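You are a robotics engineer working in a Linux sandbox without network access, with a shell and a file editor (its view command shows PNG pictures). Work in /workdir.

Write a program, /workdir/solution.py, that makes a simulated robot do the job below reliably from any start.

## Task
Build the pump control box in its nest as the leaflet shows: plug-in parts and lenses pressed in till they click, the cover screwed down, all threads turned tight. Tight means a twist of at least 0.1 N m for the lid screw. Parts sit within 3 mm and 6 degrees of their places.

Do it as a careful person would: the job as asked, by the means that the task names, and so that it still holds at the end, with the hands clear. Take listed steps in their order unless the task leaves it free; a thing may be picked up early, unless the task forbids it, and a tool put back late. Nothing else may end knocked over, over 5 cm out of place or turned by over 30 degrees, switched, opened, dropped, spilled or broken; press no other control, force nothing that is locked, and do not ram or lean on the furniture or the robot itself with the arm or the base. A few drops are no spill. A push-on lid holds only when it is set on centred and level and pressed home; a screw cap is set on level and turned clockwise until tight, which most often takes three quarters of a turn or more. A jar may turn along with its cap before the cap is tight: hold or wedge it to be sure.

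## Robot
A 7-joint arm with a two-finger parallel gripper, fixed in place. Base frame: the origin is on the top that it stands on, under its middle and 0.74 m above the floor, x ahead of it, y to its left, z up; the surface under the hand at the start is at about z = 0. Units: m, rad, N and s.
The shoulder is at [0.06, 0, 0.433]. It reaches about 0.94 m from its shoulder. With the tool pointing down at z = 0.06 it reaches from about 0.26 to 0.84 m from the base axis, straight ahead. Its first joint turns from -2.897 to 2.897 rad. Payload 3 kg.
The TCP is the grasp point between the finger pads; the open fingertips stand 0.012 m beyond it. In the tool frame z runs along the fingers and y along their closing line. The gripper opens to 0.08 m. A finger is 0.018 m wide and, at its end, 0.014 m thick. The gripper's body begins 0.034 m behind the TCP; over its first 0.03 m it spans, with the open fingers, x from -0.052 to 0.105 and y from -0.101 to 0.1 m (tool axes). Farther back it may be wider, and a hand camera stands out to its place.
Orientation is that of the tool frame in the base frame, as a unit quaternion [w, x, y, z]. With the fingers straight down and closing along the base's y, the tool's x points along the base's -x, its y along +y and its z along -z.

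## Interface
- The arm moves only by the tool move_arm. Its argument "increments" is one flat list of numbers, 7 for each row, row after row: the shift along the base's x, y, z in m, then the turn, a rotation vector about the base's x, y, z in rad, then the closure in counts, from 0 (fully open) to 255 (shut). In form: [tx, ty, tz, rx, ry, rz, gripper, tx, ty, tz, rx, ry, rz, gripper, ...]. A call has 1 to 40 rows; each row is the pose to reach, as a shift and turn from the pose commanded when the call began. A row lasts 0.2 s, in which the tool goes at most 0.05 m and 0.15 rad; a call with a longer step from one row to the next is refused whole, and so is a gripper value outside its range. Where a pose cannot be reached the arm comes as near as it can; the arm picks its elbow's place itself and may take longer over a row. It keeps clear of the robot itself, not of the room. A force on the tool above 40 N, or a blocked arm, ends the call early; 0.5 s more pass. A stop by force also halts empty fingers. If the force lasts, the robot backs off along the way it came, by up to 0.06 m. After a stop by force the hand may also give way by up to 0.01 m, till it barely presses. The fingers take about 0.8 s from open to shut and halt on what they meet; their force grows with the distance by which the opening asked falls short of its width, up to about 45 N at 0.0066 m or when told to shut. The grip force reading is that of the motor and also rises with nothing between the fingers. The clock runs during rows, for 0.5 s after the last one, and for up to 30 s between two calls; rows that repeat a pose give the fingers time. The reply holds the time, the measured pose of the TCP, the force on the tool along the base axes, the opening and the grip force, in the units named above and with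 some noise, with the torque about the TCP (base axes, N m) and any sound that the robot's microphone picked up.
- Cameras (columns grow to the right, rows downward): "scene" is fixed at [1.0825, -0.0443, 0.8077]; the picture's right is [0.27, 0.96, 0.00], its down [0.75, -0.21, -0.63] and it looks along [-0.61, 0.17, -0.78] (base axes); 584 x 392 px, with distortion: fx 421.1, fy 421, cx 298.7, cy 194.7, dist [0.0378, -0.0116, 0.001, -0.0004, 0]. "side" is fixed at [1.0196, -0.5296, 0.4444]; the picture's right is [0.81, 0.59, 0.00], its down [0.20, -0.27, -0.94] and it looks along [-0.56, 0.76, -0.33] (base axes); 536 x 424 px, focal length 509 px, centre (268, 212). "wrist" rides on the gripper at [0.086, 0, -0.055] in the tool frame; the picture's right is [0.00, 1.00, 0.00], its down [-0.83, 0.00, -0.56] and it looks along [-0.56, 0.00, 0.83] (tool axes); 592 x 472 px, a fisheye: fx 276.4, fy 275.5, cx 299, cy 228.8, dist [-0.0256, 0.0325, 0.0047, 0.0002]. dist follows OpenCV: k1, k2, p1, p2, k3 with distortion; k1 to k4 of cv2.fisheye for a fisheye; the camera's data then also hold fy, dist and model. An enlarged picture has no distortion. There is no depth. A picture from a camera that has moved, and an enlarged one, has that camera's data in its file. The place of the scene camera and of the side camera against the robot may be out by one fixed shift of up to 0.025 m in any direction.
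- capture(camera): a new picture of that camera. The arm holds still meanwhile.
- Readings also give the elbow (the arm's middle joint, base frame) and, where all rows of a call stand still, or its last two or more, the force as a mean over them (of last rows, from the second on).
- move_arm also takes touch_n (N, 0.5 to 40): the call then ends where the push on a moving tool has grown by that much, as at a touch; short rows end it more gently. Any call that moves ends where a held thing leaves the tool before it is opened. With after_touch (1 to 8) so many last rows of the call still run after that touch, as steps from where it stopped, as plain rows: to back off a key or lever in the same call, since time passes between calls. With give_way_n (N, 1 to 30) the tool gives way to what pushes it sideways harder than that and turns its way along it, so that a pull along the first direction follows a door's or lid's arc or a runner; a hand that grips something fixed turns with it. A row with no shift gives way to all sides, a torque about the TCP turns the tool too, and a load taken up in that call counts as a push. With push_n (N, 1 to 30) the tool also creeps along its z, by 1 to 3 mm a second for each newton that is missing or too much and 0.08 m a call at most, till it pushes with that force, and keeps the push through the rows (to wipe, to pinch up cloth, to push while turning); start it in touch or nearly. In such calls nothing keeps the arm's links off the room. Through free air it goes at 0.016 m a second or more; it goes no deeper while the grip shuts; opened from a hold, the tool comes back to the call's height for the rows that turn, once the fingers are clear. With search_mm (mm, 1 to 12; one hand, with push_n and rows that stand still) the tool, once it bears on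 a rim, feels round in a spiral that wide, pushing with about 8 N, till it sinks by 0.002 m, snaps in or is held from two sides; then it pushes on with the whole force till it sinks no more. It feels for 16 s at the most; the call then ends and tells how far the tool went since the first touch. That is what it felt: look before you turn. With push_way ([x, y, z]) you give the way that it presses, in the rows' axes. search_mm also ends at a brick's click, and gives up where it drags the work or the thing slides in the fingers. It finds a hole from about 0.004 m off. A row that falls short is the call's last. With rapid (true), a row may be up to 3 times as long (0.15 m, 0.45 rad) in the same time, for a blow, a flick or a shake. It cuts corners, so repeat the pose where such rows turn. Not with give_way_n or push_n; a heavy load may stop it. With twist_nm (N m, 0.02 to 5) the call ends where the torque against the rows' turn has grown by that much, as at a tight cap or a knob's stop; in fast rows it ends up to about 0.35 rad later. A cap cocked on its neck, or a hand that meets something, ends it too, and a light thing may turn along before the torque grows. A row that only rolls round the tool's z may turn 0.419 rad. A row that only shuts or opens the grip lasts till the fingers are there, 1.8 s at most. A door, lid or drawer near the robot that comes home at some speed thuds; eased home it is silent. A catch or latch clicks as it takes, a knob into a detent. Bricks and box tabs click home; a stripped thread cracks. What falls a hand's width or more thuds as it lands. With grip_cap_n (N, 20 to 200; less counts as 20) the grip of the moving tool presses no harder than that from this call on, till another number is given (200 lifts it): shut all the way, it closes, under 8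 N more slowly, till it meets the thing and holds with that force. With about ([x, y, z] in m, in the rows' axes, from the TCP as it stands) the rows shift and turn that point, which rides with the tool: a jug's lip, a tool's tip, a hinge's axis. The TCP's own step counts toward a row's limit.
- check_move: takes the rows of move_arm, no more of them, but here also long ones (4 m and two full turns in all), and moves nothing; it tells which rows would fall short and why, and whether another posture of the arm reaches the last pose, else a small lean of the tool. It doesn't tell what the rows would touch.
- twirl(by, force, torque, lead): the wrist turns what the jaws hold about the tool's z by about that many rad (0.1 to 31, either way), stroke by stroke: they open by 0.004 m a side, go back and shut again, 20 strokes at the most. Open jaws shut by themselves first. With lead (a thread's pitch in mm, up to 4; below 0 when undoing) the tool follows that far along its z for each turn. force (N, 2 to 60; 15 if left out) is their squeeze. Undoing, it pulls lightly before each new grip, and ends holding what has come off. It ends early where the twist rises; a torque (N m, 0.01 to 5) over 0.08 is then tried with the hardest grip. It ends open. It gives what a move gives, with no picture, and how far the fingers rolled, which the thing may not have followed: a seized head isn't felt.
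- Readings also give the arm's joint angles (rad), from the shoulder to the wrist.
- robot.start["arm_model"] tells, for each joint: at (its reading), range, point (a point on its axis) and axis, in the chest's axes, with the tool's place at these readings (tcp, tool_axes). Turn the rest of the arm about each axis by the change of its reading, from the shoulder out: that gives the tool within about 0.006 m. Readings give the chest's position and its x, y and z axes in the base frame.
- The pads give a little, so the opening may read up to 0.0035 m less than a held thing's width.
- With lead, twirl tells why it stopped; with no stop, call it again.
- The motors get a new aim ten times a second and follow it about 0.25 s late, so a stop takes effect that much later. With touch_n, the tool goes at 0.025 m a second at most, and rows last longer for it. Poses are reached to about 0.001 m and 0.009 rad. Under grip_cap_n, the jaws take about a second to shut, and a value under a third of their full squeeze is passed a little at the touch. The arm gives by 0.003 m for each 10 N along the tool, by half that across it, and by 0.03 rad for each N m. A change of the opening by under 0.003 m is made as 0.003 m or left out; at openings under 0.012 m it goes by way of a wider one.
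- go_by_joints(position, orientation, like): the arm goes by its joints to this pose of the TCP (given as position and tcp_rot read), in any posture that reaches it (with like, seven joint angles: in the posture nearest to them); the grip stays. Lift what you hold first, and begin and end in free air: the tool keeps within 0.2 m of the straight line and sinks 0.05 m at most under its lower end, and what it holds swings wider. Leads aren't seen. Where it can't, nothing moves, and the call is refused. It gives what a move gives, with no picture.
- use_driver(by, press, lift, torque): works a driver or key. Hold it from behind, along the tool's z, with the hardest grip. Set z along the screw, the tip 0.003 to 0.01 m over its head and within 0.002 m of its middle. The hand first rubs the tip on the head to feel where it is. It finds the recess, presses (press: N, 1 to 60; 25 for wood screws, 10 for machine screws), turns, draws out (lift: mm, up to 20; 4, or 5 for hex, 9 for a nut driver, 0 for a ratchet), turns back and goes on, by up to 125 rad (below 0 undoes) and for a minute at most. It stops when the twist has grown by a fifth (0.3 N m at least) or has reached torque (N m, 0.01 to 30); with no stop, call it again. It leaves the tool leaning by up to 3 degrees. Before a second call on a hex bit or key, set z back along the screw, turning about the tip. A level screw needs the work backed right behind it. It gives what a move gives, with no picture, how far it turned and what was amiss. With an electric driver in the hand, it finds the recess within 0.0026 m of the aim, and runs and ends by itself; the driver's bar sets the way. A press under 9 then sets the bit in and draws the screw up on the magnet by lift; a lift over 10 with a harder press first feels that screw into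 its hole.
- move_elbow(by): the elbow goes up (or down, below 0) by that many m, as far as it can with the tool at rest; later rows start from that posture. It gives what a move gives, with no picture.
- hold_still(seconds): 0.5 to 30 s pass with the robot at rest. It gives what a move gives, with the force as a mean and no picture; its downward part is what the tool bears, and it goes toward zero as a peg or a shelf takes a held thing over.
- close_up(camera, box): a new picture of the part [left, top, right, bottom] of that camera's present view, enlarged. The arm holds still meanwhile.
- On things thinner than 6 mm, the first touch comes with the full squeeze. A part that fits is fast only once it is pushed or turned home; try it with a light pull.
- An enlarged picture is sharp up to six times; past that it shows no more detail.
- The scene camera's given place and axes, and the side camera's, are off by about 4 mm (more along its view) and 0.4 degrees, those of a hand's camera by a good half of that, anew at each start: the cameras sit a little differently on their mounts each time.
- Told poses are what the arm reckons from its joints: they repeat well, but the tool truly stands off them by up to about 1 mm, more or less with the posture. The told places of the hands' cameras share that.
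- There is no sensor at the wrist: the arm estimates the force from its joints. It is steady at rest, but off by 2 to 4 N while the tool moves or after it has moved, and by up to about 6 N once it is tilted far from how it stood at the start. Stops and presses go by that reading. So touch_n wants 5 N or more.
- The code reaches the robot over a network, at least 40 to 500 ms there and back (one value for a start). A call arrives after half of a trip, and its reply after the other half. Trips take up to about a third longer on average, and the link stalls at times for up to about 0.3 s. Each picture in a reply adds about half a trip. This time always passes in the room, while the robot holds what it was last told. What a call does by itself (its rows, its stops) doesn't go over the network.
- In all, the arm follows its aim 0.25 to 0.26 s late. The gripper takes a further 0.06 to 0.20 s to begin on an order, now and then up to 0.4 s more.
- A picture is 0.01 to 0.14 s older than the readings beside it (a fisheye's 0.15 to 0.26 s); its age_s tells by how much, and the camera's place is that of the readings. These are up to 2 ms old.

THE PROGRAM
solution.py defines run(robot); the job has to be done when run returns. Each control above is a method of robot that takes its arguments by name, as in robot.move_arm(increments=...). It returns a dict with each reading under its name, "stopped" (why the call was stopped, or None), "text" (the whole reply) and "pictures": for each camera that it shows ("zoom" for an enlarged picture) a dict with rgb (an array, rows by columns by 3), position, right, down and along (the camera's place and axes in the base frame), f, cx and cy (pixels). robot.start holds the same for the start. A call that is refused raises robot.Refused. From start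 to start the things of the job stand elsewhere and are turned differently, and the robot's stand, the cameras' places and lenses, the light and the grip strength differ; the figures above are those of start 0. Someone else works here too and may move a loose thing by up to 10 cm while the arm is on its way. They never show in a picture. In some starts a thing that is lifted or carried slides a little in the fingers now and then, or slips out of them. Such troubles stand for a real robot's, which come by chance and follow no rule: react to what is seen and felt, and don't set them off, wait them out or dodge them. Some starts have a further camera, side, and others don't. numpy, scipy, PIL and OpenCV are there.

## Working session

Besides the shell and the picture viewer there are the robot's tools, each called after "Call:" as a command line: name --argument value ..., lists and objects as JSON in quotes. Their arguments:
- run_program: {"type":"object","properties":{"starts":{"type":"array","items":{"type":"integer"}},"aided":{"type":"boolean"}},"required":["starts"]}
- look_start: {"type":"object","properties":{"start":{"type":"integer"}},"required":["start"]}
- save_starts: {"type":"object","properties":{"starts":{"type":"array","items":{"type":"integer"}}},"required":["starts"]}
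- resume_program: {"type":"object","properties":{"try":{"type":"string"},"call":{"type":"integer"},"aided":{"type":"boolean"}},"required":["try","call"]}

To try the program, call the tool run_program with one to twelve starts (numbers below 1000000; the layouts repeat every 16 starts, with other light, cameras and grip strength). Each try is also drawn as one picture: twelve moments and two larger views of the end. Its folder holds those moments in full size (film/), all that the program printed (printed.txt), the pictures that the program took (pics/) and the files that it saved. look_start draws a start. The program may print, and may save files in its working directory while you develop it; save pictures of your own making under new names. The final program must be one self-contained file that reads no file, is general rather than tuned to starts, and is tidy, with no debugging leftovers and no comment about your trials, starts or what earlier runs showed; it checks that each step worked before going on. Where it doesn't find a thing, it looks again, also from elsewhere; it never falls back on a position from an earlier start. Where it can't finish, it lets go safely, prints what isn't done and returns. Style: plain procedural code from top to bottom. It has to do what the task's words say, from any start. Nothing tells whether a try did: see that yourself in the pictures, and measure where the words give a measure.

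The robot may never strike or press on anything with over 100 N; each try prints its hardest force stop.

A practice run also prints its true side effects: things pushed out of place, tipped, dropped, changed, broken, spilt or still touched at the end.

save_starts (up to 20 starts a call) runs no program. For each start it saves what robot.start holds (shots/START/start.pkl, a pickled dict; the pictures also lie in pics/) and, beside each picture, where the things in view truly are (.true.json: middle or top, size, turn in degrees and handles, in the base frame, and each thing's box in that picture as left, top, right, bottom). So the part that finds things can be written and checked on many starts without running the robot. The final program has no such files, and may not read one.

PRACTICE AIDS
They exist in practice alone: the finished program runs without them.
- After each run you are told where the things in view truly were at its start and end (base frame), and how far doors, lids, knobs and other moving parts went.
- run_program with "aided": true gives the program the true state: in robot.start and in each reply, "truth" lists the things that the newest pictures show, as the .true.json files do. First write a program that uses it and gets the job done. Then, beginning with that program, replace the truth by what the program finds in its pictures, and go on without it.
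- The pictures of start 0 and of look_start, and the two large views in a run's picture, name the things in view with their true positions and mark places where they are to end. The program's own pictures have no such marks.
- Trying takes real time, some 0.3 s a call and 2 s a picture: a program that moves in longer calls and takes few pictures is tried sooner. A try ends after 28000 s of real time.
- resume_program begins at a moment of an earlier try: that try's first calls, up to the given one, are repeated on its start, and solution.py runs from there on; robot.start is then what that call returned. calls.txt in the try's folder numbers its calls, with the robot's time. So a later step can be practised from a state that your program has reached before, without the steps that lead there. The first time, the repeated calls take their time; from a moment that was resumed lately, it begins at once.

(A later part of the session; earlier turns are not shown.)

```bash
cd /workdir; wc -l src/*.py; cat src/a_core.py; cat src/c_arm.py
```

```text
  106 src/a_core.py
  182 src/b_shapes.py
  153 src/c_arm.py
   53 src/d_cam.py
  238 src/e_fit.py
  284 src/f_world.py
  268 src/g_plan.py
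  498 src/h_job.py
 1782 total
"""Builds the pump control box in its nest, in the order of the leaflet.

Lengths are in mm, angles in rad, and a pose is a 4 x 4 matrix in the robot's base frame.
A thing's own frame lies in the middle of its underside, x along its long side.
"""
import contextlib
import itertools
import re
from types import SimpleNamespace

import cv2
import numpy as np
from numpy.linalg import inv, norm
from scipy.ndimage import uniform_filter
from scipy.spatial.transform import Rotation

cell = SimpleNamespace()    # all that is known about the robot and the bench


# ---------------------------------------------------------------- poses

X, Y, Z = np.eye(3)
DOWN = np.diag([-1.0, 1.0, -1.0])


def rot(vector):
    return cv2.Rodrigues(np.asarray(vector, float))[0]


def rotvec(R):
    return Rotation.from_matrix(R).as_rotvec()


def frame(place, R=np.eye(3)):
    T = np.eye(4)
    T[:3, :3], T[:3, 3] = R, place
    return T


def at(x, y, z=0.0, yaw=0.0):
    return frame((x, y, z), rot(yaw * Z))


def shifted(T, shift):
    return frame(T[:3, 3] + shift, T[:3, :3])


def apply(T, points):
    return np.asarray(points, float) @ T[:3, :3].T + T[:3, 3]


def turned(place, R):
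    """The displacement that turns things about a place."""
    return frame(place - R @ place, R)


def unit(v):
    return v / (norm(v, axis=-1, keepdims=True) + 1e-12)


def wrap(angle):
    return (angle + np.pi) % (2 * np.pi) - np.pi


def heading(v):
    return np.arctan2(v[1], v[0])


def toward(angle):
    return np.array([np.cos(angle), np.sin(angle), 0.0])


def angle_between(a, b):
    return np.arctan2(norm(np.cross(a, b)), a @ b)


def swing(a, b):
    """The shortest turn from direction a to direction b, as a rotation vector."""
    return unit(np.cross(a, b)) * angle_between(a, b)


def hand(place, yaw, pitch=0.0):
    """A tool pose whose camera looks toward yaw; a positive pitch raises the camera."""
    return frame(place, rot(yaw * Z) @ rot(pitch * Y) @ DOWN)


def bearing(place):
    return heading(place - cell.shoulder)


def wrist_roll(T):
    """The tool's turn against the arm's plane, in the range of the last joint, and its lean."""
    lean = swing(-Z, T[:3, 2])
    yaw = heading(-(rot(-lean) @ T[:3, 0]))
    return wrap(yaw - bearing(T[:3, 3]) - 0.78) + 0.78, lean


def glide(A, B, step, turn_step=0.13):
    """Evenly spaced tool poses from A (left out) to B."""
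    (roll_a, lean_a), (roll_b, lean_b) = wrist_roll(A), wrist_roll(B)
    a, b = A[:3, 3], B[:3, 3]
    turn = roll_b - roll_a + wrap(bearing(b) - bearing(a))
    n = int(np.ceil(max(norm(b - a) / step, np.hypot(turn, norm(lean_b - lean_a)) / turn_step, 1)))
    return [frame(a + t * (b - a), rot(lean_a + t * (lean_b - lean_a))
                  @ rot((bearing(a) + roll_a + t * turn) * Z) @ DOWN)
            for t in np.arange(1, n + 1) / n]


# ---------------------------------------------------------------- the arm

STIFFNESS = 3.2     # of the arm, downward, in N for each mm


class Setback(Exception):
    """A step has not worked out."""


class Jam(Setback):
    """The arm does not get on from its posture."""


class Impasse(Exception):
    """The job cannot go on."""


def note(reply):
    """Keeps the readings of a reply."""
    if "position" in reply:
        w, x, y, z = reply["tcp_rot"]
        cell.tool = frame(1000 * np.array(reply["position"]), Rotation.from_quat([x, y, z, w]).as_matrix())
        cell.gap = 1000 * reply["finger_gap"]
        cell.force = np.array(reply["contact_force"])
        cell.elbow, cell.joints, cell.time = 1000 * np.array(reply["elbow"]), reply["joint angles"], reply["t"]
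    cell.heard += str(reply.get("heard", ""))
    return reply


def rows_for(poses):
    closure = float(np.clip(255 * (1 - cell.opening / 80), 0, 255))
    return [float(v) for T in poses for v in
            (*(T[:3, 3] - cell.aim[:3, 3]) / 1000, *rotvec(T[:3, :3] @ cell.aim[:3, :3].T), closure)]


def send(poses, **options):
    """Runs the tool through the poses, 0.2 s each; gives the reason of a stop, or None."""
    for first in range(0, len(poses), 22):
        part = poses[first:first + 22]
        moved = norm(part[-1][:3, 3] - cell.aim[:3, 3])
        reply = note(cell.robot.move_arm(increments=rows_for(part), **options))
        cell.aim = part[-1]
        miss = cell.tool[:3, 3] - cell.aim[:3, 3]
        twist = rotvec(cell.tool[:3, :3] @ cell.aim[:3, :3].T)
        if reply["stopped"] or "push_n" in options:
            cell.aim = cell.tool if norm(twist) > 0.015 else shifted(cell.aim, miss)
            if "passed its limit" in str(reply["stopped"]):
                raise Setback("the hand has met something hard")
            return reply["stopped"]
        if moved > 1.5:
            share = 1.0 if norm(miss) > 2 or norm(twist) > 0.03 else 0.4
            turn = rot(share * twist) if moved > 20 else np.eye(3)
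            cell.aim = frame(cell.aim[:3, 3] + share * miss, turn @ cell.aim[:3, :3])
    return None


def move(*goals, step=30.0, **options):
    """Moves in straight lines through the goals, step mm in each row, and rests a moment at each."""
    poses, last = [], cell.aim
    for goal in goals:
        poses += glide(last, goal, step) + [goal]
        last = goal
    stop = send(poses, **options)
    if stop:
        raise Jam(stop) if "blocked" in stop else Setback(stop)


def roll(angle):
    """Turns the upright tool clockwise about itself."""
    for _ in range(2):
        stop = send([frame(cell.aim[:3, 3], rot(-turn * Z) @ cell.aim[:3, :3]) for turn in np.linspace(0, angle / 2, 7)[1:]])
        if stop:
            raise Setback(stop)


def apart(A, B):
    """How far two tool poses differ, a radian counting as 50 mm."""
    return norm(A[:3, 3] - B[:3, 3]) + 50 * norm(rotvec(A[:3, :3] @ B[:3, :3].T))


def backed(tool, distance):
    return tool @ at(0, 0, -distance)


def settle(goal):
    """Brings the tool exactly over a goal. Small moves up and down shake off the joints' friction."""
    move(goal, step=8)
    for attempt in range(6):
        if norm((cell.tool - goal)[:2, 3]) < 0.35:
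            break
        move(shifted(goal, 2 * (1 - attempt % 2) * Z))


def press(force, rounds=7, **options):
    """Creeps down with that force till the tool sinks no more."""
    for _ in range(rounds):
        height = cell.tool[2, 3]
        stop = send([cell.aim] * 9, push_n=force, push_way=[0, 0, -1], **options)
        if stop or height - cell.tool[2, 3] < 1.5:
            break


def clicked():
    return "snap" in cell.heard


def bear(force, floor=0.0):
    """Raises or eases the push on what is under the tool to that force, but goes no lower than floor.

    It goes in small steps, so that nothing is struck when a part gives way, and it slants
    toward the robot, since the loaded arm yields outward. After a click a light push is enough.
    """
    way = -Z - 0.13 * toward(bearing(cell.tool[:3, 3]))
    for _ in range(12):
        step = min(((min(force, 15) if clicked() else force) - cell.force[2]) / STIFFNESS, 4)
        if abs(step) < 0.6 or (step > 0 and cell.tool[2, 3] < floor):
            break
        goal = shifted(cell.aim, step * way)
        if send(glide(cell.aim, goal, 1.0 if step > 0 else 3.0) + [goal]):
            break
    cell.aim = shifted(cell.aim, cell.tool[:3, 3] - cell.aim[:3, 3])


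def set_fingers(opening, **options):
    cell.opening = opening
    send([cell.aim], **options)


def raise_elbow():
    """Brings the elbow back over the arm when it has drifted to one side."""
    side = toward(bearing(cell.tool[:3, 3] - 207 * cell.tool[:3, 2]) + np.pi / 2)
    if abs((cell.elbow - cell.shoulder) @ side) > 60 and abs(cell.joints[4]) < np.pi / 2:
        note(cell.robot.move_elbow(by=0.2))


def rise_to(height):
    send(glide(cell.aim, shifted(cell.aim, max(height - cell.aim[2, 3], 0) * Z), 20))


def untangle():
    """Near the robot the arm may wind itself into a posture that reaches little. It is set right high over the bench."""
    way, turn = bearing(cell.tool[:3, 3]), np.clip(wrist_roll(cell.tool)[0], -1.5, 3)
    outward = max(340 - norm((cell.tool[:3, 3] - cell.shoulder)[:2]), 0) * toward(way)
    goal = hand(cell.shoulder * [1, 1, 0] + 490 * toward(way) + 340 * Z, way + turn)
    for corner in (*(shifted(cell.aim, outward + max(height - cell.aim[2, 3], 0) * Z) for height in (150, 300)), goal):
        send(glide(cell.aim, corner, 25))
    with contextlib.suppress(cell.robot.Refused):
        note(cell.robot.go_by_joints(position=list(goal[:3, 3] / 1000),
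                                     orientation=list(np.roll(Rotation.from_matrix(goal[:3, :3]).as_quat(), 1)),
                                     like=[way, -0.05, 0, 2.4, 0, 0.75, -turn]))
    cell.aim = cell.tool
```

```bash
cd /workdir; cat src/g_plan.py
```

```text
# ---------------------------------------------------------------- room and reach

def balls_along(profile, half_width):
    """Balls (x, y, z, radius) on a profile of (x, height over the TCP), drawn out along the tool's y."""
    corners = np.array(profile, float)
    line = np.unique(np.vstack([np.linspace(a, b, 2 + int(norm(b - a) / 12)) for a, b in zip(corners, corners[1:])]), axis=0)
    return [(x, y, -height, 2.5) for x, height in line for y in np.linspace(-half_width, half_width, int(half_width / 4.5))]


BODY = np.array([*balls_along([(-30, 100), (-30, 60), (-21, 44), (-13, 35), (13, 35), (21, 44), (30, 60), (30, 100)], 102),
                 *balls_along([(-53, 85), (-53, 44), (-28, 44)], 18),
                 *balls_along([(30, 75), (80, 47), (107, 63.5), (116, 87)], 20), (0, 0, -150, 62), (0, 0, -215, 62)])
FINGER = np.array([(x, share * np.interp(height, (6.3, 22.7), (14, 25.5)), -height, 0) for x in np.linspace(-9, 9, 5)
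                   for height in (-12, -7, -1, 6, 10, 14, 18, 23, 29) for share in (0, 0.5, 1)])
HOVER = 55
PITCHES = np.radians([0, 10, -10, 20, -20, 28, -28, 34, -34, 45, 56])


def room_round(points, radii, skipped):
    """The least distance, up to 30 mm, between balls and what stands about."""
    least = 30.0
    for solids, T in obstacles(*skipped):
        local = apply(inv(T), points)
        low, high = (solids[:, :3] - solids[:, 3:6]).min(0), (solids[:, :3] + solids[:, 3:6]).max(0)
        near = np.maximum(low - local, local - high).max(1) < radii + least
        if near.any():
            least = min(least, (depth_in(solids, local[near]) - radii[near]).min())
    return least


def hand_room(tool, opening, *skipped):
    finger = FINGER + [0, opening / 2, 0, 0]
    balls = np.r_[BODY, finger, finger * [1, -1, 1, 1]]
    points = apply(tool, balls[:, :3])
    over_bench = (points[:, 2] - balls[:, 3]).min()
    return min(room_round(points, balls[:, 3], skipped), 3 * over_bench)


def load_room(thing, pose):
    return room_round(apply(pose, thing.form.skin), np.zeros(len(thing.form.skin)), [thing])


def strain(tool):
    """Below zero where the arm takes a tool pose with ease, its elbow up."""
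    turn = wrist_roll(tool)[0]
    flange = backed(tool, 207)[:3, 3] - cell.shoulder
    out = toward(heading(flange))
    outward, aside = np.arcsin(tool[:3, 2] @ out), np.arcsin(tool[:3, 2] @ np.cross(Z, out))
    far, high = norm(flange[:2]) - 88 * np.cos(outward), flange[2] - 88 * np.sin(outward)
    span = np.hypot(far, high)
    forearm = np.arctan2(far, -high) - np.arccos(min((392.8 ** 2 + span ** 2 - 326.7 ** 2) / (2 * 392.8 * span), 1))
    bend = forearm - outward - 0.212
    return max((span - 706) / 200, (226 - span) / 100, -1.85 - turn, turn - 3.4, -0.48 - bend,
               abs(aside) - 0.3 - 1.2 * max(bend, 0))


def route_to(goal):
    """The corners of the lowest way to a tool pose that is clear, for the hand and for what it holds."""
    def room(tool):
        load = load_room(cell.held, tool @ cell.grip) if cell.held else 30
        return min(hand_room(tool, max(cell.gap, cell.opening)), load)

    def lifted(tool, height):
        return shifted(tool, max(height - tool[2, 3], 0) * Z)

    start = cell.aim
    ease = max(0.05, strain(start), strain(goal)) + 0.01
    half = glide(start, goal, 10)
    half = half[len(half) // 2]
    detours = [[], *([shifted(half, out * toward(bearing(half[:3, 3])))] for out in (60, -60, 150))]
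    exits = [start, shifted(start, 40 * toward(bearing(start[:3, 3])))]
    for need in (min(15, room(start) - 1.5, room(goal) - 1.5), 3):
        for height, first, detour in itertools.product(range(60, 401, 20), exits, detours):
            corners = [first, *(lifted(T, height) for T in (first, *detour, goal)), goal]
            corners = [B for A, B in zip([start] + corners, corners) if apart(A, B) > 0.01]
            poses = [T for A, B in zip([start] + corners, corners) for T in glide(A, B, 18)]
            if all(strain(T) < ease for T in poses) and all(room(T) > need for T in poses[2::4] + poses):
                return corners
    raise Setback("there is no clear way for the hand")


def travel(goal, opening=None):
    if opening is not None:
        cell.opening = opening
    for stuck in (False, True):
        if stuck or abs(cell.joints[2]) > 1.5 or abs(cell.joints[4]) > 2:
            untangle()
        with contextlib.suppress(Jam):
            move(*route_to(goal), goal, step=30 if cell.held else 45)
            raise_elbow()
            if apart(cell.tool, goal) > 4:
                move(goal, goal)
        if apart(cell.tool, goal) < 4:
            return
    raise Setback("the arm does not reach its pose")


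def look_at(place, height, facing):
    """Brings the camera to see a place from above, looking about toward facing. Gives whether it could."""
    ring = place + 60 * np.array([toward(angle) for angle in range(6)])
    options = []
    for turn, slant in itertools.product(np.arange(-1.6, 3.3, 0.4), (0.36, 0.6, 0.15)):
        yaw = bearing(place) + turn
        tool = hand(place * [1, 1, 0] + (86 - slant * (height + 55 - place[2])) * toward(yaw) + height * Z, yaw)
        if strain(tool) < 0 and hand_room(tool, cell.opening) > 15:
            eye = (tool @ cell.mount)[:3, 3]
            hidden = np.any([blocked(solids, apply(inv(T), ring), apply(inv(T), eye)).any(1)
                             for solids, T in obstacles() if solids[:, 2].max() > 90], 0)
            cost = abs(wrap(yaw - facing)) + 3 * abs(slant - 0.36) + 3 * hidden.mean() + 5 * max(strain(tool) + 0.15, 0)
            options.append((cost, len(options), tool))
    if options:
        with contextlib.suppress(Setback):
            travel(min(options)[2])
            return True
    return False


# ---------------------------------------------------------------- choosing a grip

def pad_middle(height, pitch):
    """How far toward the hand from its tip a pitched pad has its middle, at a height over that tip."""
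    slope = abs(np.sin(pitch)) + 1e-6
    return np.sign(pitch) * (height * slope + (np.clip(-height / slope, -9, 9) + 9) / 2) / np.cos(pitch)


def closing_lines(thing):
    """The directions in which the fingers can shut on a thing: each with the width, and the points that the pads may touch."""
    form, up = thing.form, thing.pose[2, :3]
    solid = form.solids[form.handle]
    widths = form.size if is_small(thing) else 2 * solid[3:6]
    lines = [(side * axis, widths[k], form.middle * axis + (solid[:3] + solid[3:6] * FINE_LATTICE) * (1 - axis))
             for k, axis in enumerate(np.eye(3)) for side in (-1, 1)]
    if not form.repeat:
        spine = solid[:3] + solid[5] * FINE_LATTICE * Z
        lines[:4] = [(toward(heading(up) + turn), widths[0], spine) for turn in np.arange(24) * np.pi / 12]
    return [line for line in lines if abs(up @ line[0]) < 0.72 and line[1] < 60]


def grips_for(thing, askew):
    """The ways to take a thing, the best first. Askew, the pads turn it square to themselves as they shut."""
    errors = itertools.product((0, 0.25, -0.25, 0.5, -0.5, 0.7, -0.7), (0, 0.18, -0.18, 0.35, -0.35))
    shifts = ([(aside, *error) for error in errors for aside in ((0, -8, 8) if any(error) else (-6, 6, -9, 9, -12, 12))] if askew
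              else [(aside, 0, 0) for aside in (0, -4, 4, -8, 8)])
    roll_now, rough, grips = wrist_roll(cell.tool)[0], askew or (is_small(thing) and is_perched(thing)), []
    for line, width, face in closing_lines(thing):
        line = thing.pose[:3, :3] @ line
        slope = turned(middle_of(thing), rot(swing(line * [1, 1, 0], line)))
        pose, yaw = inv(slope) @ thing.pose, heading(line) - np.pi / 2
        face, upright = apply(pose, face), posture(pose) == 0
        top, floor, length = face[:, 2].max(), lowest(thing, pose), np.ptp(face @ toward(yaw))
        depths = thing.form.overlaps if upright else np.unique(np.minimum((20, 14, 9, 5), top - floor))[::-1]
        for pitch, depth in itertools.product(PITCHES, depths):
            corner = 9 * abs(np.sin(pitch))
            tips = max(top - depth, floor + 1.5 + corner)
            held = face[face[:, 2] > tips - corner * (not upright) + 0.3]
            if len(held) == 0:
                continue
            touch = held.mean(0)
            for aside, skew, tilt in shifts:
                if (abs(aside) > 0.31 * length + 4.5 * (not upright) + 6 * (askew and not skew) or width * abs(np.tan(skew)) > length
                        or (tilt and top - tips < 5 + width / 2 * abs(tilt))):
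                    continue
                place = touch + (aside - pad_middle(touch[2] - tips, pitch)) * toward(yaw)
                square = backed(hand([*place[:2], tips], yaw, pitch), 12)
                cost = (3 * abs(pitch) + 3 * abs(skew) + 6 * abs(tilt) + 4 * abs(line[2]) + (depths[0] - depth) / 8
                        + abs(aside) / 5 + width / 8)
                tool = slope @ turned(touch, rot(skew * Z) @ rot(tilt * square[:3, 0])) @ square
                if strain(tool) < 0:
                    cost += (8 * max(strain(tool) + 0.08, 0) + 0.15 * abs(wrist_roll(tool)[0] - roll_now)
                             + sum(2 / (1 + apart(tool, other) / 10) for other in thing.spoilt))
                    grips.append(SimpleNamespace(cost=cost, tool=tool, width=width, depth=depth, hold=inv(square) @ pose,
                                                 span=width + length * abs(skew) + depth * abs(tilt), rough=rough, room={}))
    return sorted(grips, key=lambda grip: grip.cost)


def seatings(thing, grip, host, seats):
    """The ways to put a thing into one of its seats. A screw may be let go a little short of it."""
    if grip.rough or -grip.hold[2, 2] < np.cos(thing.form.lean):
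        return []
    shorts = (0, 4, 8) if thing.kind == "screw" else (0,)
    return [SimpleNamespace(cost=short + 10 * rank, host=host, seat=seat, place=seat @ at(0, 0, 0, turn), short=short)
            for rank, seat in enumerate(seats) for short in shorts
            for turn in np.arange(0, 6.2, thing.form.repeat or np.pi / 12)]


def free_spots(thing):
    """Free places on the bench in front of the nest: first those that are near, new to the thing, and roomy for a leaning hand."""
    def cost(spot):
        cramped = hand_room(hand(spot + 27 * Z, bearing(spot), -0.6), 45, thing) < 10
        used = sum(norm(spot[:2] - pose[:2, 3]) < 45 for pose in thing.stood)
        return norm(spot - thing.pose[:3, 3]) + 300 * (cramped + used)

    spots = apply(cell.base.pose, [(x, y, 0) for x in range(-250, 351, 40) for y in (-150, -195, -240)])
    return sorted((spot for spot in spots if 350 < norm((spot - cell.shoulder)[:2]) < 580
                   and room_round(spot[None] + 10 * Z, np.array([thing.form.radius]), [thing]) > 20), key=cost)


def stagings(thing, hold, spots, wanted):
    """The ways to set a thing down in the wanted posture, at best handy for the next grip.

    It may be let go on an edge, a spare angle short of that posture, and then tips into it.
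    """
    if not is_small(thing):
        return [SimpleNamespace(cost=0, host=None, place=thing.stood[-1], short=0)]
    axis, options = hold[:3, 2 if abs(hold[1, 2]) < 0.7 else 0], []
    for quarter, spare in itertools.product(range(4), (0, 0.1, 0.2, 0.4, 0.6)):
        level = wrap(quarter * np.pi / 2 - np.arctan2(axis[0], axis[2]))
        rest, pitch = hand(np.zeros(3), 0, level) @ hold, level - spare * np.sign(level)
        foot = abs(rest[0, :3]) @ (thing.form.size - 3) / (abs(rest[2, :3]) @ thing.form.size)
        if abs(pitch) > 1.1 or posture(rest) != wanted or spare > min(0.55 * foot, 0.6 if wanted else 0.2):
            continue
        for turn in np.arange(-2, 5) * np.pi / 4:
            pose = hand(np.zeros(3), turn, pitch) @ hold
            pose = shifted(pose, -apply(pose, thing.form.middle) * [1, 1, 0] - lowest(thing, pose) * Z)
            handy = (True, toward(-turn) @ rest[:3, 2] > 0.9, abs(np.sin(turn)) < 0.1)[wanted]
            options += [SimpleNamespace(cost=rank + 30 * spare + 30 * (not handy), host=None, short=0,
                                        place=at(*spot, bearing(spot)) @ pose) for rank, spot in enumerate(spots[:6])]
    return options


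def release_width(width):
    return max(width + 3.3, 12.5)


def end_pose(way, hold, lift=0.0):
    """The tool pose that holds a thing lift mm over its place."""
    place = way.place if way.host is None else way.host.pose @ way.place
    return shifted(place, lift * Z) @ inv(hold)


def best_way(thing, grip, ways, need):
    """Of the ways to put a thing, the cheapest that is within reach and leaves the fingers room to open."""
    ends = [(way, end_pose(way, grip.hold, way.short)) for way in ways]
    turn = wrist_roll(grip.tool)[0]
    for way, tool in sorted(ends, key=lambda end: end[0].cost + abs(wrist_roll(end[1])[0] - turn)):
        if strain(tool) < 0 and all(hand_room(T, release_width(grip.width), thing) > need for T in
                                    (tool, backed(tool, 12), backed(tool, 30), backed(tool, HOVER), shifted(tool, 25 * Z))):
            return way
    return None


def has_room(thing, grip, need):
    """Whether the open fingers can come down round a thing, and lift it, with need mm to spare."""
    if need not in grip.room:
        grip.room[need] = (
            all(hand_room(backed(grip.tool, back), grip.span + 2 * need + 4, thing) > need for back in (0, 12, 30, HOVER))
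            and all(load_room(thing, backed(grip.tool, back) @ grip.hold) > 1 for back in (20, 38, HOVER))
            and strain(backed(grip.tool, HOVER)) < 0)
    return grip.room[need]


def choose_grip(thing, host, seats):
    """A grip with room for the fingers, and where it takes the thing: to a seat if it can, else to a handier place."""
    spots, now = free_spots(thing), posture(thing.pose)
    postures = [wanted for wanted in (now - 1, now, now + 1) if (thing.kind == "screw") <= wanted <= 2 and is_small(thing)]
    for askew in (False, True) if is_small(thing) else (False,):
        grips = grips_for(thing, askew)
        for wanted, need in itertools.product((None, *postures), (4, 2, 0.6)):
            useful = (grip for grip in grips if wanted is not None or seatings(thing, grip, host, seats))
            for grip in itertools.islice((grip for grip in useful if has_room(thing, grip, max(need, 1.5))), 300):
                ways = seatings(thing, grip, host, seats) if wanted is None else stagings(thing, grip.hold, spots, wanted)
                way = best_way(thing, grip, ways, need)
                if way:
                    grip.opening = grip.span + 2 * max(need, 1.5) + 4
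                    return grip, way
    return None, None
```

```bash
cd /workdir; cat src/h_job.py
```

```text
# ---------------------------------------------------------------- looking round

# Places to look at, in the nest's frame, and the way to look at each, in degrees.
WIDE_LOOKS = [(0, 200, 90), (-230, 60, 150), (-470, 90, 180), (310, 30, 0), (130, -130, 0), (-230, -130, 180)]
NEAR_LOOKS = [(330, -100, 0), (270, 70, 0), (140, -130, 0), (-200, -140, 180), (-20, -180, 90), (-230, 60, 150),
              (0, 0, 90), (0, 160, 90), (-420, -100, 180), (-470, 120, 180), (470, -130, 0), (450, 150, 0)]
PATIENCE = 7200     # the time in s after which a lost thing is no longer looked for


def missing():
    return [thing for thing in cell.things if not thing.sure]


def ring_of_views(height, turns):
    """Pictures of the base from several sides."""
    middle, views = middle_of(cell.base), []
    for turn in turns:
        yaw = bearing(middle) + turn
        tool = hand(middle * [1, 1, 0] + (95 - 0.3 * height) * toward(yaw) + height * Z, yaw)
        if strain(tool) < 0 and hand_room(tool, cell.opening) > 15:
            travel(tool)
            views.append(enlarge(middle, 135))
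    return views


def calibrate(views):
    """Fits the base, either way round, and the camera's place on the hand to the pictures."""
    others = [(STAND, np.eye(4))]
    result = max((fit(views, cell.base.form, cell.base.pose @ at(0, 0, 0, turn), (5, 5, 0.3, 0, 0, 3), (9, 6, 4, 3, 2, 1, 1, 0.6, 0.6),
                      others, eye_slack=(2, 2, 2, 0.1, 0.1, 0.1)) for turn in (0, np.pi)), key=lambda result: result.support)
    cell.base.sure = result.support > 0.6
    if cell.base.sure:
        cell.base.pose, cell.eye = result.pose, result.eye


def find_nest():
    """Sweeps over the bench till something like the base shows, and makes sure from above. Gives those pictures."""
    form, others = cell.base.form, [(STAND, np.eye(4))]
    move(shifted(cell.aim, (380 - cell.aim[2, 3]) * Z))
    for distance, angle in itertools.product((420, 560), np.radians([25, -10, 55, -50, 85])):
        travel(hand(cell.shoulder * [1, 1, 0] + distance * toward(angle) + 380 * Z, angle))
        view = capture()
        found = [match(view, form, place, 50, form.rests, others) for place in patches(view, cell.base)]
        for result in sorted(found, key=lambda result: -result.support)[:2]:
            cell.base.pose = result.pose
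            views = ring_of_views(305, (0.8, -1.5, 3.0))
            if views:
                cell.base.pose = match(views[0], form, result.pose[:3, 3], 30, form.rests, others).pose
                calibrate(views)
            if cell.base.sure:
                return views
            cell.base.pose = None
    raise Impasse("the base is not to be seen")


def look_round(looks, is_sought, radius=None):
    """Goes from look to look, and again from other sides, till nothing that is sought is missing."""
    for turn, (x, y, facing) in itertools.product((0, 100, -100), looks):
        if not any(map(is_sought, missing())):
            return
        place = apply(cell.base.pose, (x + 0.3 * turn, y, 0))
        if look_at(place, 310, heading(cell.base.pose[:3, 0]) + np.radians(facing + turn)):
            scan(enlarge(place, radius) if radius else capture())
    lost = [thing.kind for thing in missing() if is_sought(thing)]
    if lost:
        raise Impasse("nowhere to be seen: " + ", ".join(lost))


def survey():
    views = find_nest()
    look_round(WIDE_LOOKS, lambda thing: not is_small(thing))
    look_round(NEAR_LOOKS, is_small, radius=150)
    calibrate(views + ring_of_views(130, (3.0, 1.5, 0, -1.5)))
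    if not cell.base.sure:
        raise Impasse("the base is not where it was seen")


def examine(thing, place):
    """Looks at a place from several sides. Unless the thing stands there upright, it counts as fallen."""
    facing, views = heading(-cell.tool[:3, 0]), []
    for height, radius, turn in ((170, 110, 0), (170, 110, 1.6), (230, 150, 3.2), (170, 110, -1.6)):
        if (thing.fallen or not thing.sure) and look_at(place, height + 70 * (not is_small(thing)), facing + turn):
            views.append(enlarge(place, radius + 90 * (not is_small(thing))))
            scan(views[-1])
    thing.fallen |= not thing.sure
    if thing.fallen and views:
        make_out(views, thing, place)


def find(thing):
    """Looks for a thing round where it was last, and then farther and farther over the bench."""
    last = middle_of(thing) * [1, 1, 0]
    places = apply(cell.base.pose, list(itertools.product(range(-540, 541, 180), (-180, 0, 180), (0,))))
    for place in [last, *sorted(places, key=lambda place: norm(place - last))]:
        if cell.time < PATIENCE:
            examine(thing, place)
        if thing.sure:
            return
    raise Impasse(f"the {thing.kind} is nowhere to be seen")


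# ---------------------------------------------------------------- taking and putting

def view_for(thing, place):
    return enlarge(place, 85) if is_small(thing) else capture()


def drag_free(thing):
    """Bears on a thing that is hemmed in with the shut fingertips, and draws it to where there is more room."""
    points = apply(thing.pose, thing.form.skin)
    top, options = points[points[:, 2] > points[:, 2].max() - 1].mean(0), []
    for way in np.arange(12) * np.pi / 6:
        shift = (20 if is_small(thing) else 45) * toward(way)
        gain = sum(load_room(thing, shifted(thing.pose, shift + lift * Z)) for lift in (3, 12, 40))
        gain -= 2 * max(norm((top + shift - cell.shoulder)[:2]) - 680, 0)
        for yaw, (pitch, aside) in itertools.product(np.arange(12) * np.pi / 6, ((0, 0), (0, 7), (0, -7), (0.3, 0), (-0.3, 0), (0.7, 0))):
            tool = backed(hand(top + aside * toward(yaw) + 9 * abs(np.sin(pitch)) * Z, yaw, pitch), 12)
            poses = [shifted(tool, 40 * Z), tool, shifted(tool, shift)]
            room = min(hand_room(T, 0, thing) for T in poses) if max(map(strain, poses)) < 0 else 0
            if room > 1.5:
                options.append((10 * abs(pitch) + abs(aside) - min(room, 8) - gain, len(options), poses, shift))
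    if not options:
        raise Setback("there is no room to take it")
    _, _, (above, tool, _), shift = min(options)
    travel(above, 0)
    move(shifted(tool, 6 * Z), step=3, touch_n=8)
    press(8)
    send(glide(cell.aim, shifted(cell.aim, shift), 3), push_n=10, push_way=[0, 0, -1])
    rise_to(above[2, 3])
    thing.pose = shifted(thing.pose, shift)
    lose(thing)


def take(thing, host, seats):
    """Picks a thing up after a last look at it. Gives where it is to go."""
    looked_from = None
    for _ in range(8):
        if not thing.sure:
            find(thing)
        grip, way = choose_grip(thing, host, seats)
        if grip is None:
            drag_free(thing)
            continue
        above = backed(grip.tool, HOVER)
        thing.spoilt.append(grip.tool)
        if looked_from is not None and apart(looked_from, above) < 25:
            break
        if above[2, 0] < -0.2 and thing.doubt > 300 and look_at(middle_of(thing), 110, heading(-above[:3, 0])):
            scan(view_for(thing, middle_of(thing)))
        travel(above, grip.opening)
        thing.spoilt.pop()
        view, looked_from = view_for(thing, middle_of(thing)), above
        scan(view)
        thing.sure = thing.sure and (thing.loose or recheck(view, thing) is not False)
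    else:
        raise Setback("no grip holds good")
    cell.opening = grip.opening
    move(above, step=10)
    move(grip.tool, step=3, touch_n=8)
    if apart(cell.tool, grip.tool) > 3.5:
        raise Setback("the hand does not reach it")
    miss = apply(inv(grip.tool), cell.tool[:3, 3])
    set_fingers(0, grip_cap_n=thing.form.squeeze)
    if not -4 < cell.gap - grip.width < 2:
        raise Setback("the fingers have not found it")
    thing.spoilt.pop()
    if lowest(thing, thing.pose) < 1 and not is_perched(thing):
        thing.stood.append(thing.pose)
    cell.held, cell.grip, cell.width, thing.loose = thing, shifted(grip.hold, -miss * [1, 0, 1]), grip.width, True
    move(above, step=12)
    return way


def is_holding():
    return cell.held is not None and cell.opening == 0 and cell.gap > cell.width - 4


def check_hold():
    if not is_holding():
        raise Setback("it has left the fingers")


def let_go():
    """Opens the fingers as far as there is room, and draws the hand back."""
    thing, cell.held = cell.held, None
    thing.pose, thing.doubt = cell.tool @ cell.grip, np.inf
    least = release_width(max(cell.width, cell.gap))
    set_fingers(next((least + more for more in (8, 4, 2)
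                      if all(hand_room(backed(cell.tool, back), least + more, thing)
                             > min(hand_room(cell.tool, least, thing) - 0.1, 2.5) for back in (0, 12, 30))), least))
    move(backed(cell.aim, 12), backed(cell.aim, HOVER), step=12)


def check_grip(view, thing):
    """Measures whether the thing has slid down in the fingers. The grooves of the pads centre what is round."""
    def measure(slide, slack):
        return fit([view], thing.form, shifted(view.tool @ cell.grip, -slide * Z), slack, (3, 2, 1, 1, 0.6, 0.6),
                   axes=rot(heading(view.tool[:3, 0]) * Z))

    kept = measure(0, (1, 0.3, 0, 0, 0, 0) if thing.form.repeat else (0.1, 0.1, 1, 0, 0, 0))
    slid = max((measure(slide, (1, 0.3, 2, 0, 0 if is_small(thing) else 1, 0)) for slide in (0, 3, 7)),
               key=lambda result: result.support)
    sunk = (view.tool @ cell.grip - slid.pose)[2, 3] > 1.5
    if slid.support > max(kept.support + 0.15, 0.55) and (sunk or not is_small(thing)):
        cell.grip = inv(view.tool) @ slid.pose
    elif kept.support > 0.5:
        cell.grip = (cell.grip + inv(view.tool) @ kept.pose) / 2


def line_up(thing, way):
    """Measures the thing in the fingers and its host below in one picture, and brings it just over its place."""
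    view = view_for(thing, apply(cell.tool, 45 * Z))
    check_hold()
    check_grip(view, thing)
    result = fit([view], way.host.form, way.host.pose, (0.7, 0.7, 0, 0, 0, 0.4), (2, 1, 0.6, 0.6), screens(view, way.host))
    if result.support > 0.35 and result.shown > 0.15:
        way.host.pose = result.pose
    settle(end_pose(way, cell.grip, thing.form.entry + 3))


def standing_proud(way):
    """How far the thing in the fingers is from the bottom of its place."""
    return cell.tool[2, 3] - end_pose(way, cell.grip)[2, 3]


def feel_in(thing, way):
    """Lowers a thing into its seat, feeling round for the opening if it lands on the rim. Gives whether it went in."""
    rim = way.short + 3 if thing.kind == "screw" else thing.form.entry - 0.8
    if way.short:
        send(glide(cell.aim, end_pose(way, cell.grip, way.short), 2), touch_n=6)
    else:
        press(6)
    if standing_proud(way) > rim and is_holding():
        press(9, rounds=1, search_mm=3)
    check_hold()
    if norm((cell.tool - end_pose(way, cell.grip))[:2, 3]) > 5:
        return False
    if not way.short:
        bear(thing.form.push, end_pose(way, cell.grip)[2, 3] - 3)
        bear(2)
    return clicked() or standing_proud(way) < (4.5 if thing.form.clicks else rim)


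def draw_out():
    """Lifts the thing in the fingers straight up. What sticks fast is left where it is."""
    stop = send(glide(cell.aim, shifted(cell.aim, 20 * Z), 2), touch_n=12)
    check_hold()
    if stop:
        bear(0)
        let_go()
        raise Setback("it sticks fast")


def set_aside(thing, way):
    """Sets the thing in the fingers down on the bench, for a better grip."""
    tool = end_pose(way, cell.grip)
    travel(shifted(tool, HOVER * Z))
    move(shifted(tool, 9 * Z), step=12)
    if send(glide(cell.aim, shifted(tool, -1.0 * Z), 1.5), touch_n=5):
        send([shifted(cell.aim, 0.7 * Z)])
    let_go()
    thing.pose = laid_flat(thing, thing.pose)
    lose(thing)


# ---------------------------------------------------------------- building in

def see_in_seat(thing, seat):
    """Looks, if need be from several sides, how a thing stands in its seat."""
    middle, facing = apply(seat, thing.form.middle), heading(-cell.tool[:3, 0])
    slack = (0.3, 0.3, 3, 0.2, 0.2, 0.2) if is_small(thing) else (1, 1, 2, 1, 1, 1)
    for turn in (0, 1.6, 3.2, -1.6):
        if turn == 0 or look_at(middle, middle[2] + 60 + thing.form.radius, facing + turn):
            view = view_for(thing, middle)
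            result = max((fit([view], thing.form, shifted(seat, lift * Z), slack, (2, 1.5, 1, 0.6, 0.6), screens(view, thing))
                          for lift in (0, 4, 8)), key=lambda result: result.support)
            if result.support > 0.57 and norm(apply(result.pose, thing.form.middle)[:2] - middle[:2]) < 3:
                thing.pose, thing.sure, thing.loose = result.pose, True, False
                return
    raise Setback("it is not in its seat")


def seen_proud(thing, seat):
    return (apply(thing.pose, thing.form.skin)[:, 2] - apply(seat, thing.form.skin)[:, 2]).max()


def press_with_fingertips(thing, seat, force):
    """Presses on top of a thing in its seat. Gives how far it then stands over that."""
    top = apply(seat, thing.form.solids[thing.form.handle][:3] * [1, 1, 0] + (thing.form.size[2] + 12) * Z)
    tools = [hand(top, heading(seat[:3, 0]) + turn * np.pi / 2) for turn in range(4)]
    tool = min((T for T in tools if strain(T) < 0), key=lambda T: apart(T, cell.tool) / 100 - min(hand_room(T, 0, thing), 8))
    travel(shifted(tool, 40 * Z), 0)
    settle(shifted(tool, (max(seen_proud(thing, seat), 0) + 8) * Z))
    press(6)
    if force > 6 and cell.tool[2, 3] > top[2] - 1.8:
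        bear(force, top[2] - 2)
    proud = cell.tool[2, 3] - top[2]
    bear(3)
    move(shifted(tool, 40 * Z), step=15)
    return proud


def press_home(thing, seat):
    """Presses a thing down till it is level with its seat and, if it is of that kind, has clicked.

    Gives the seat at the height that was felt.
    """
    proud = press_with_fingertips(thing, seat, thing.form.push)
    if proud > 1.8 or (proud > -1.8 and thing.form.clicks and not clicked()):
        proud = press_with_fingertips(thing, seat, thing.form.push)
    if proud < -6:
        thing.voids.append(middle_of(thing))
    if abs(proud) > 1.8:
        raise Setback("it is not home")
    return shifted(seat, proud * Z)


def wind(head, strokes):
    """Turns a screw clockwise with the hardest grip, stroke by stroke. The pads slip once it is tight."""
    tool = hand(head, bearing(head) + 3.0)
    travel(shifted(tool, 25 * Z), 19)
    settle(shifted(tool, 9 * Z))
    move(tool, step=2, touch_n=8)
    for _ in range(strokes):
        set_fingers(0, grip_cap_n=200)
        roll(4.6)
        set_fingers(19)
        move(shifted(cell.aim, 2 * Z))
        roll(-4.6)
        move(tool)


def twist_is_felt():
    """Tries the screw between the fingers with a little more than the twist that counts as tight."""
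    stop = str(note(cell.robot.twirl(by=3, force=40, torque=0.14, lead=0.1))["stopped"])
    cell.aim, cell.opening = cell.tool, cell.gap
    slipped = re.search(r"at about ([\d.]+) N m", stop)
    return "torque asked" in stop or bool(slipped and float(slipped[1]) > 0.11)


def screw_down(thing, seat):
    """Turns the screw that stands in its hole till it is down and tight, the fingertips just clear of the cover."""
    head = seat[:3, 3] + (thing.form.size[2] - 3.3 + 12) * Z

    def draw_off():
        set_fingers(19)
        rise_to(head[2] + 30)

    for strokes in (7, 3, 3, 3, 3):
        try:
            wind(head, strokes)
            tight = twist_is_felt()
            draw_off()
            if abs(press_with_fingertips(thing, seat, 6)) < 1.0 and tight:
                wind(head, 2)
                draw_off()
                return
        except Setback as trouble:
            print(f"screw: {trouble}")
            draw_off()
    raise Setback("it does not come tight")


def set_in(thing, way):
    """Puts the thing in the fingers into its seat. Gives how far over that it was felt."""
    for _ in range(2):
        travel(end_pose(way, cell.grip, HOVER))
        line_up(thing, way)
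        if feel_in(thing, way):
            felt = standing_proud(way)
            let_go()
            return felt
        draw_out()
    raise Setback("it does not go in")


def make_fast(thing, seat, felt):
    """Makes sure that a thing in its seat is home."""
    if not (clicked() and abs(felt) < 2.5):
        if np.isfinite(felt):
            see_in_seat(thing, seat)
        if thing.kind == "screw":
            seat = shifted(seat, -THREAD * Z)
            screw_down(thing, seat)
        elif thing.kind != "grommet" or felt > 1.5 or seen_proud(thing, seat) > 2.5:
            seat = press_home(thing, seat)
    thing.pose, thing.sure, thing.loose, thing.done = seat, True, False, True


def way_fallen_into(thing, host, seats, height):
    """The seat, if any, in which a thing stands upright and no higher than that."""
    for seat, turn in itertools.product(seats, (0, thing.form.repeat)):
        off = inv(host.pose @ seat @ at(0, 0, 0, turn)) @ thing.pose
        if norm(off[:2, 3]) < 2.5 and off[2, 3] < height and off[2, 2] > 0.98 and (off[0, 0] > 0.99 or not thing.form.repeat):
            return SimpleNamespace(host=host, seat=seat, place=seat @ at(0, 0, 0, turn))
    return None


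def recover():
    """After a setback: gets clear of the work and frees the hand."""
    thing = cell.held
    if thing and not is_holding():
        thing.pose, cell.held = cell.tool @ cell.grip, None
        lose(thing)
    if not cell.held:
        if cell.opening == 0:
            set_fingers(cell.gap + 5)
        send(glide(cell.aim, backed(cell.aim, 40 * (cell.tool[2, 3] < 150)), 10))
        return
    if load_room(thing, cell.tool @ cell.grip) < 1:
        draw_out()
    grip, now = SimpleNamespace(tool=cell.tool, hold=cell.grip, width=cell.width), posture(cell.tool @ cell.grip)
    ways = (best_way(thing, grip, stagings(thing, cell.grip, free_spots(thing), wanted), 1) for wanted in (now, 1, 0, 2))
    way = next(filter(None, ways), None)
    if not way:
        raise Setback("there is no place to set it down")
    set_aside(thing, way)


def build_in(kind, host, seats):
    """Builds one thing of a kind into one of the free seats, which is then struck off.

    After any setback the thing is looked at afresh. Found in its seat, it is pressed there; if that was in vain, it is taken out.
    """
    thing = min((thing for thing in things(kind) if not thing.done),
                key=lambda thing: norm((thing.pose - host.pose @ seats[0])[:3, 3]))
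    thing.seats = [host.pose @ seat for seat in seats if not thing.form.clicks]
    hindered = pressed = False
    for _ in range(20):
        try:
            if hindered:
                recover()
            hindered, way, felt, cell.heard = False, None, np.inf, ""
            if not thing.sure:
                find(thing)
                way = way_fallen_into(thing, host, seats, 1.5 if pressed else thing.form.entry)
            pressed = bool(way)
            if not way:
                way = take(thing, host, seats)
                if not way.host:
                    set_aside(thing, way)
                    continue
                felt = set_in(thing, way)
            make_fast(thing, host.pose @ way.place, felt)
            seats[:] = [seat for seat in seats if seat is not way.seat]
            return
        except Setback as trouble:
            print(f"{kind}: {trouble}")
            hindered = True
            if thing is not cell.held:
                lose(thing)
    raise Impasse(f"the {kind} cannot be built in")


def leaflet_steps():
    """In the leaflet's order: the kind of thing, what it goes into, and its seats there."""
    base, board, cover = (things(kind)[0] for kind in ("base", "board", "cover"))
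    return [("grommet", base, [at(x, -74.5, 14) for x in (-46, 0, 46)]),
            ("board", base, [at(0, 8, 20)]),
            *((kind, board, [at(x, y, 2) for _, x, y in sockets])
              for kind, sockets in itertools.groupby(SOCKETS, lambda socket: socket[0])),
            ("cover", base, [at(0, 0, 32)]),
            ("screw", cover, [at(x, 0, 26) for x in (-86, 86)]),
            ("green lens", cover, [at(-26, -48, 36)]),
            ("red lens", cover, [at(26, -48, 36)])]


def begin(robot):
    picture = robot.start["pictures"]["wrist"]
    cell.robot, cell.heard, cell.held, cell.opening, cell.eye = robot, "", None, 80, np.eye(4)
    note(robot.start)
    cell.aim, cell.mount = cell.tool, inv(cell.tool) @ told_pose(picture)
    cell.shoulder = 1000 * np.array(robot.start["chest position"]) + 60 * X
    cell.lens = view_of(picture)
    pixels = picture["rgb"].reshape(-1, 3).astype(float)
    plain = pixels[(pixels.min(1) > 0.65 * pixels.max(1)) & (pixels.max(1) > 50) & (pixels.max(1) < 245)]
    cell.grey = np.median(plain / plain[:, 1:2], 0)
    cell.things = [new_thing(number, kind) for number, kind in enumerate(KINDS)]
    cell.base = things("base")[0]


def run(robot):
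    begin(robot)
    steps = leaflet_steps()
    try:
        survey()
        for kind, host, seats in steps:
            while seats:
                build_in(kind, host, seats)
        print("The box is built.")
    except (Impasse, Setback, robot.Refused) as trouble:
        print(f"Stopped: {trouble}. Not built in: {', '.join(kind for kind, _, seats in steps for _ in seats)}.")
        with contextlib.suppress(Setback, robot.Refused):
            recover()
    with contextlib.suppress(Setback):
        rise_to(200)
```

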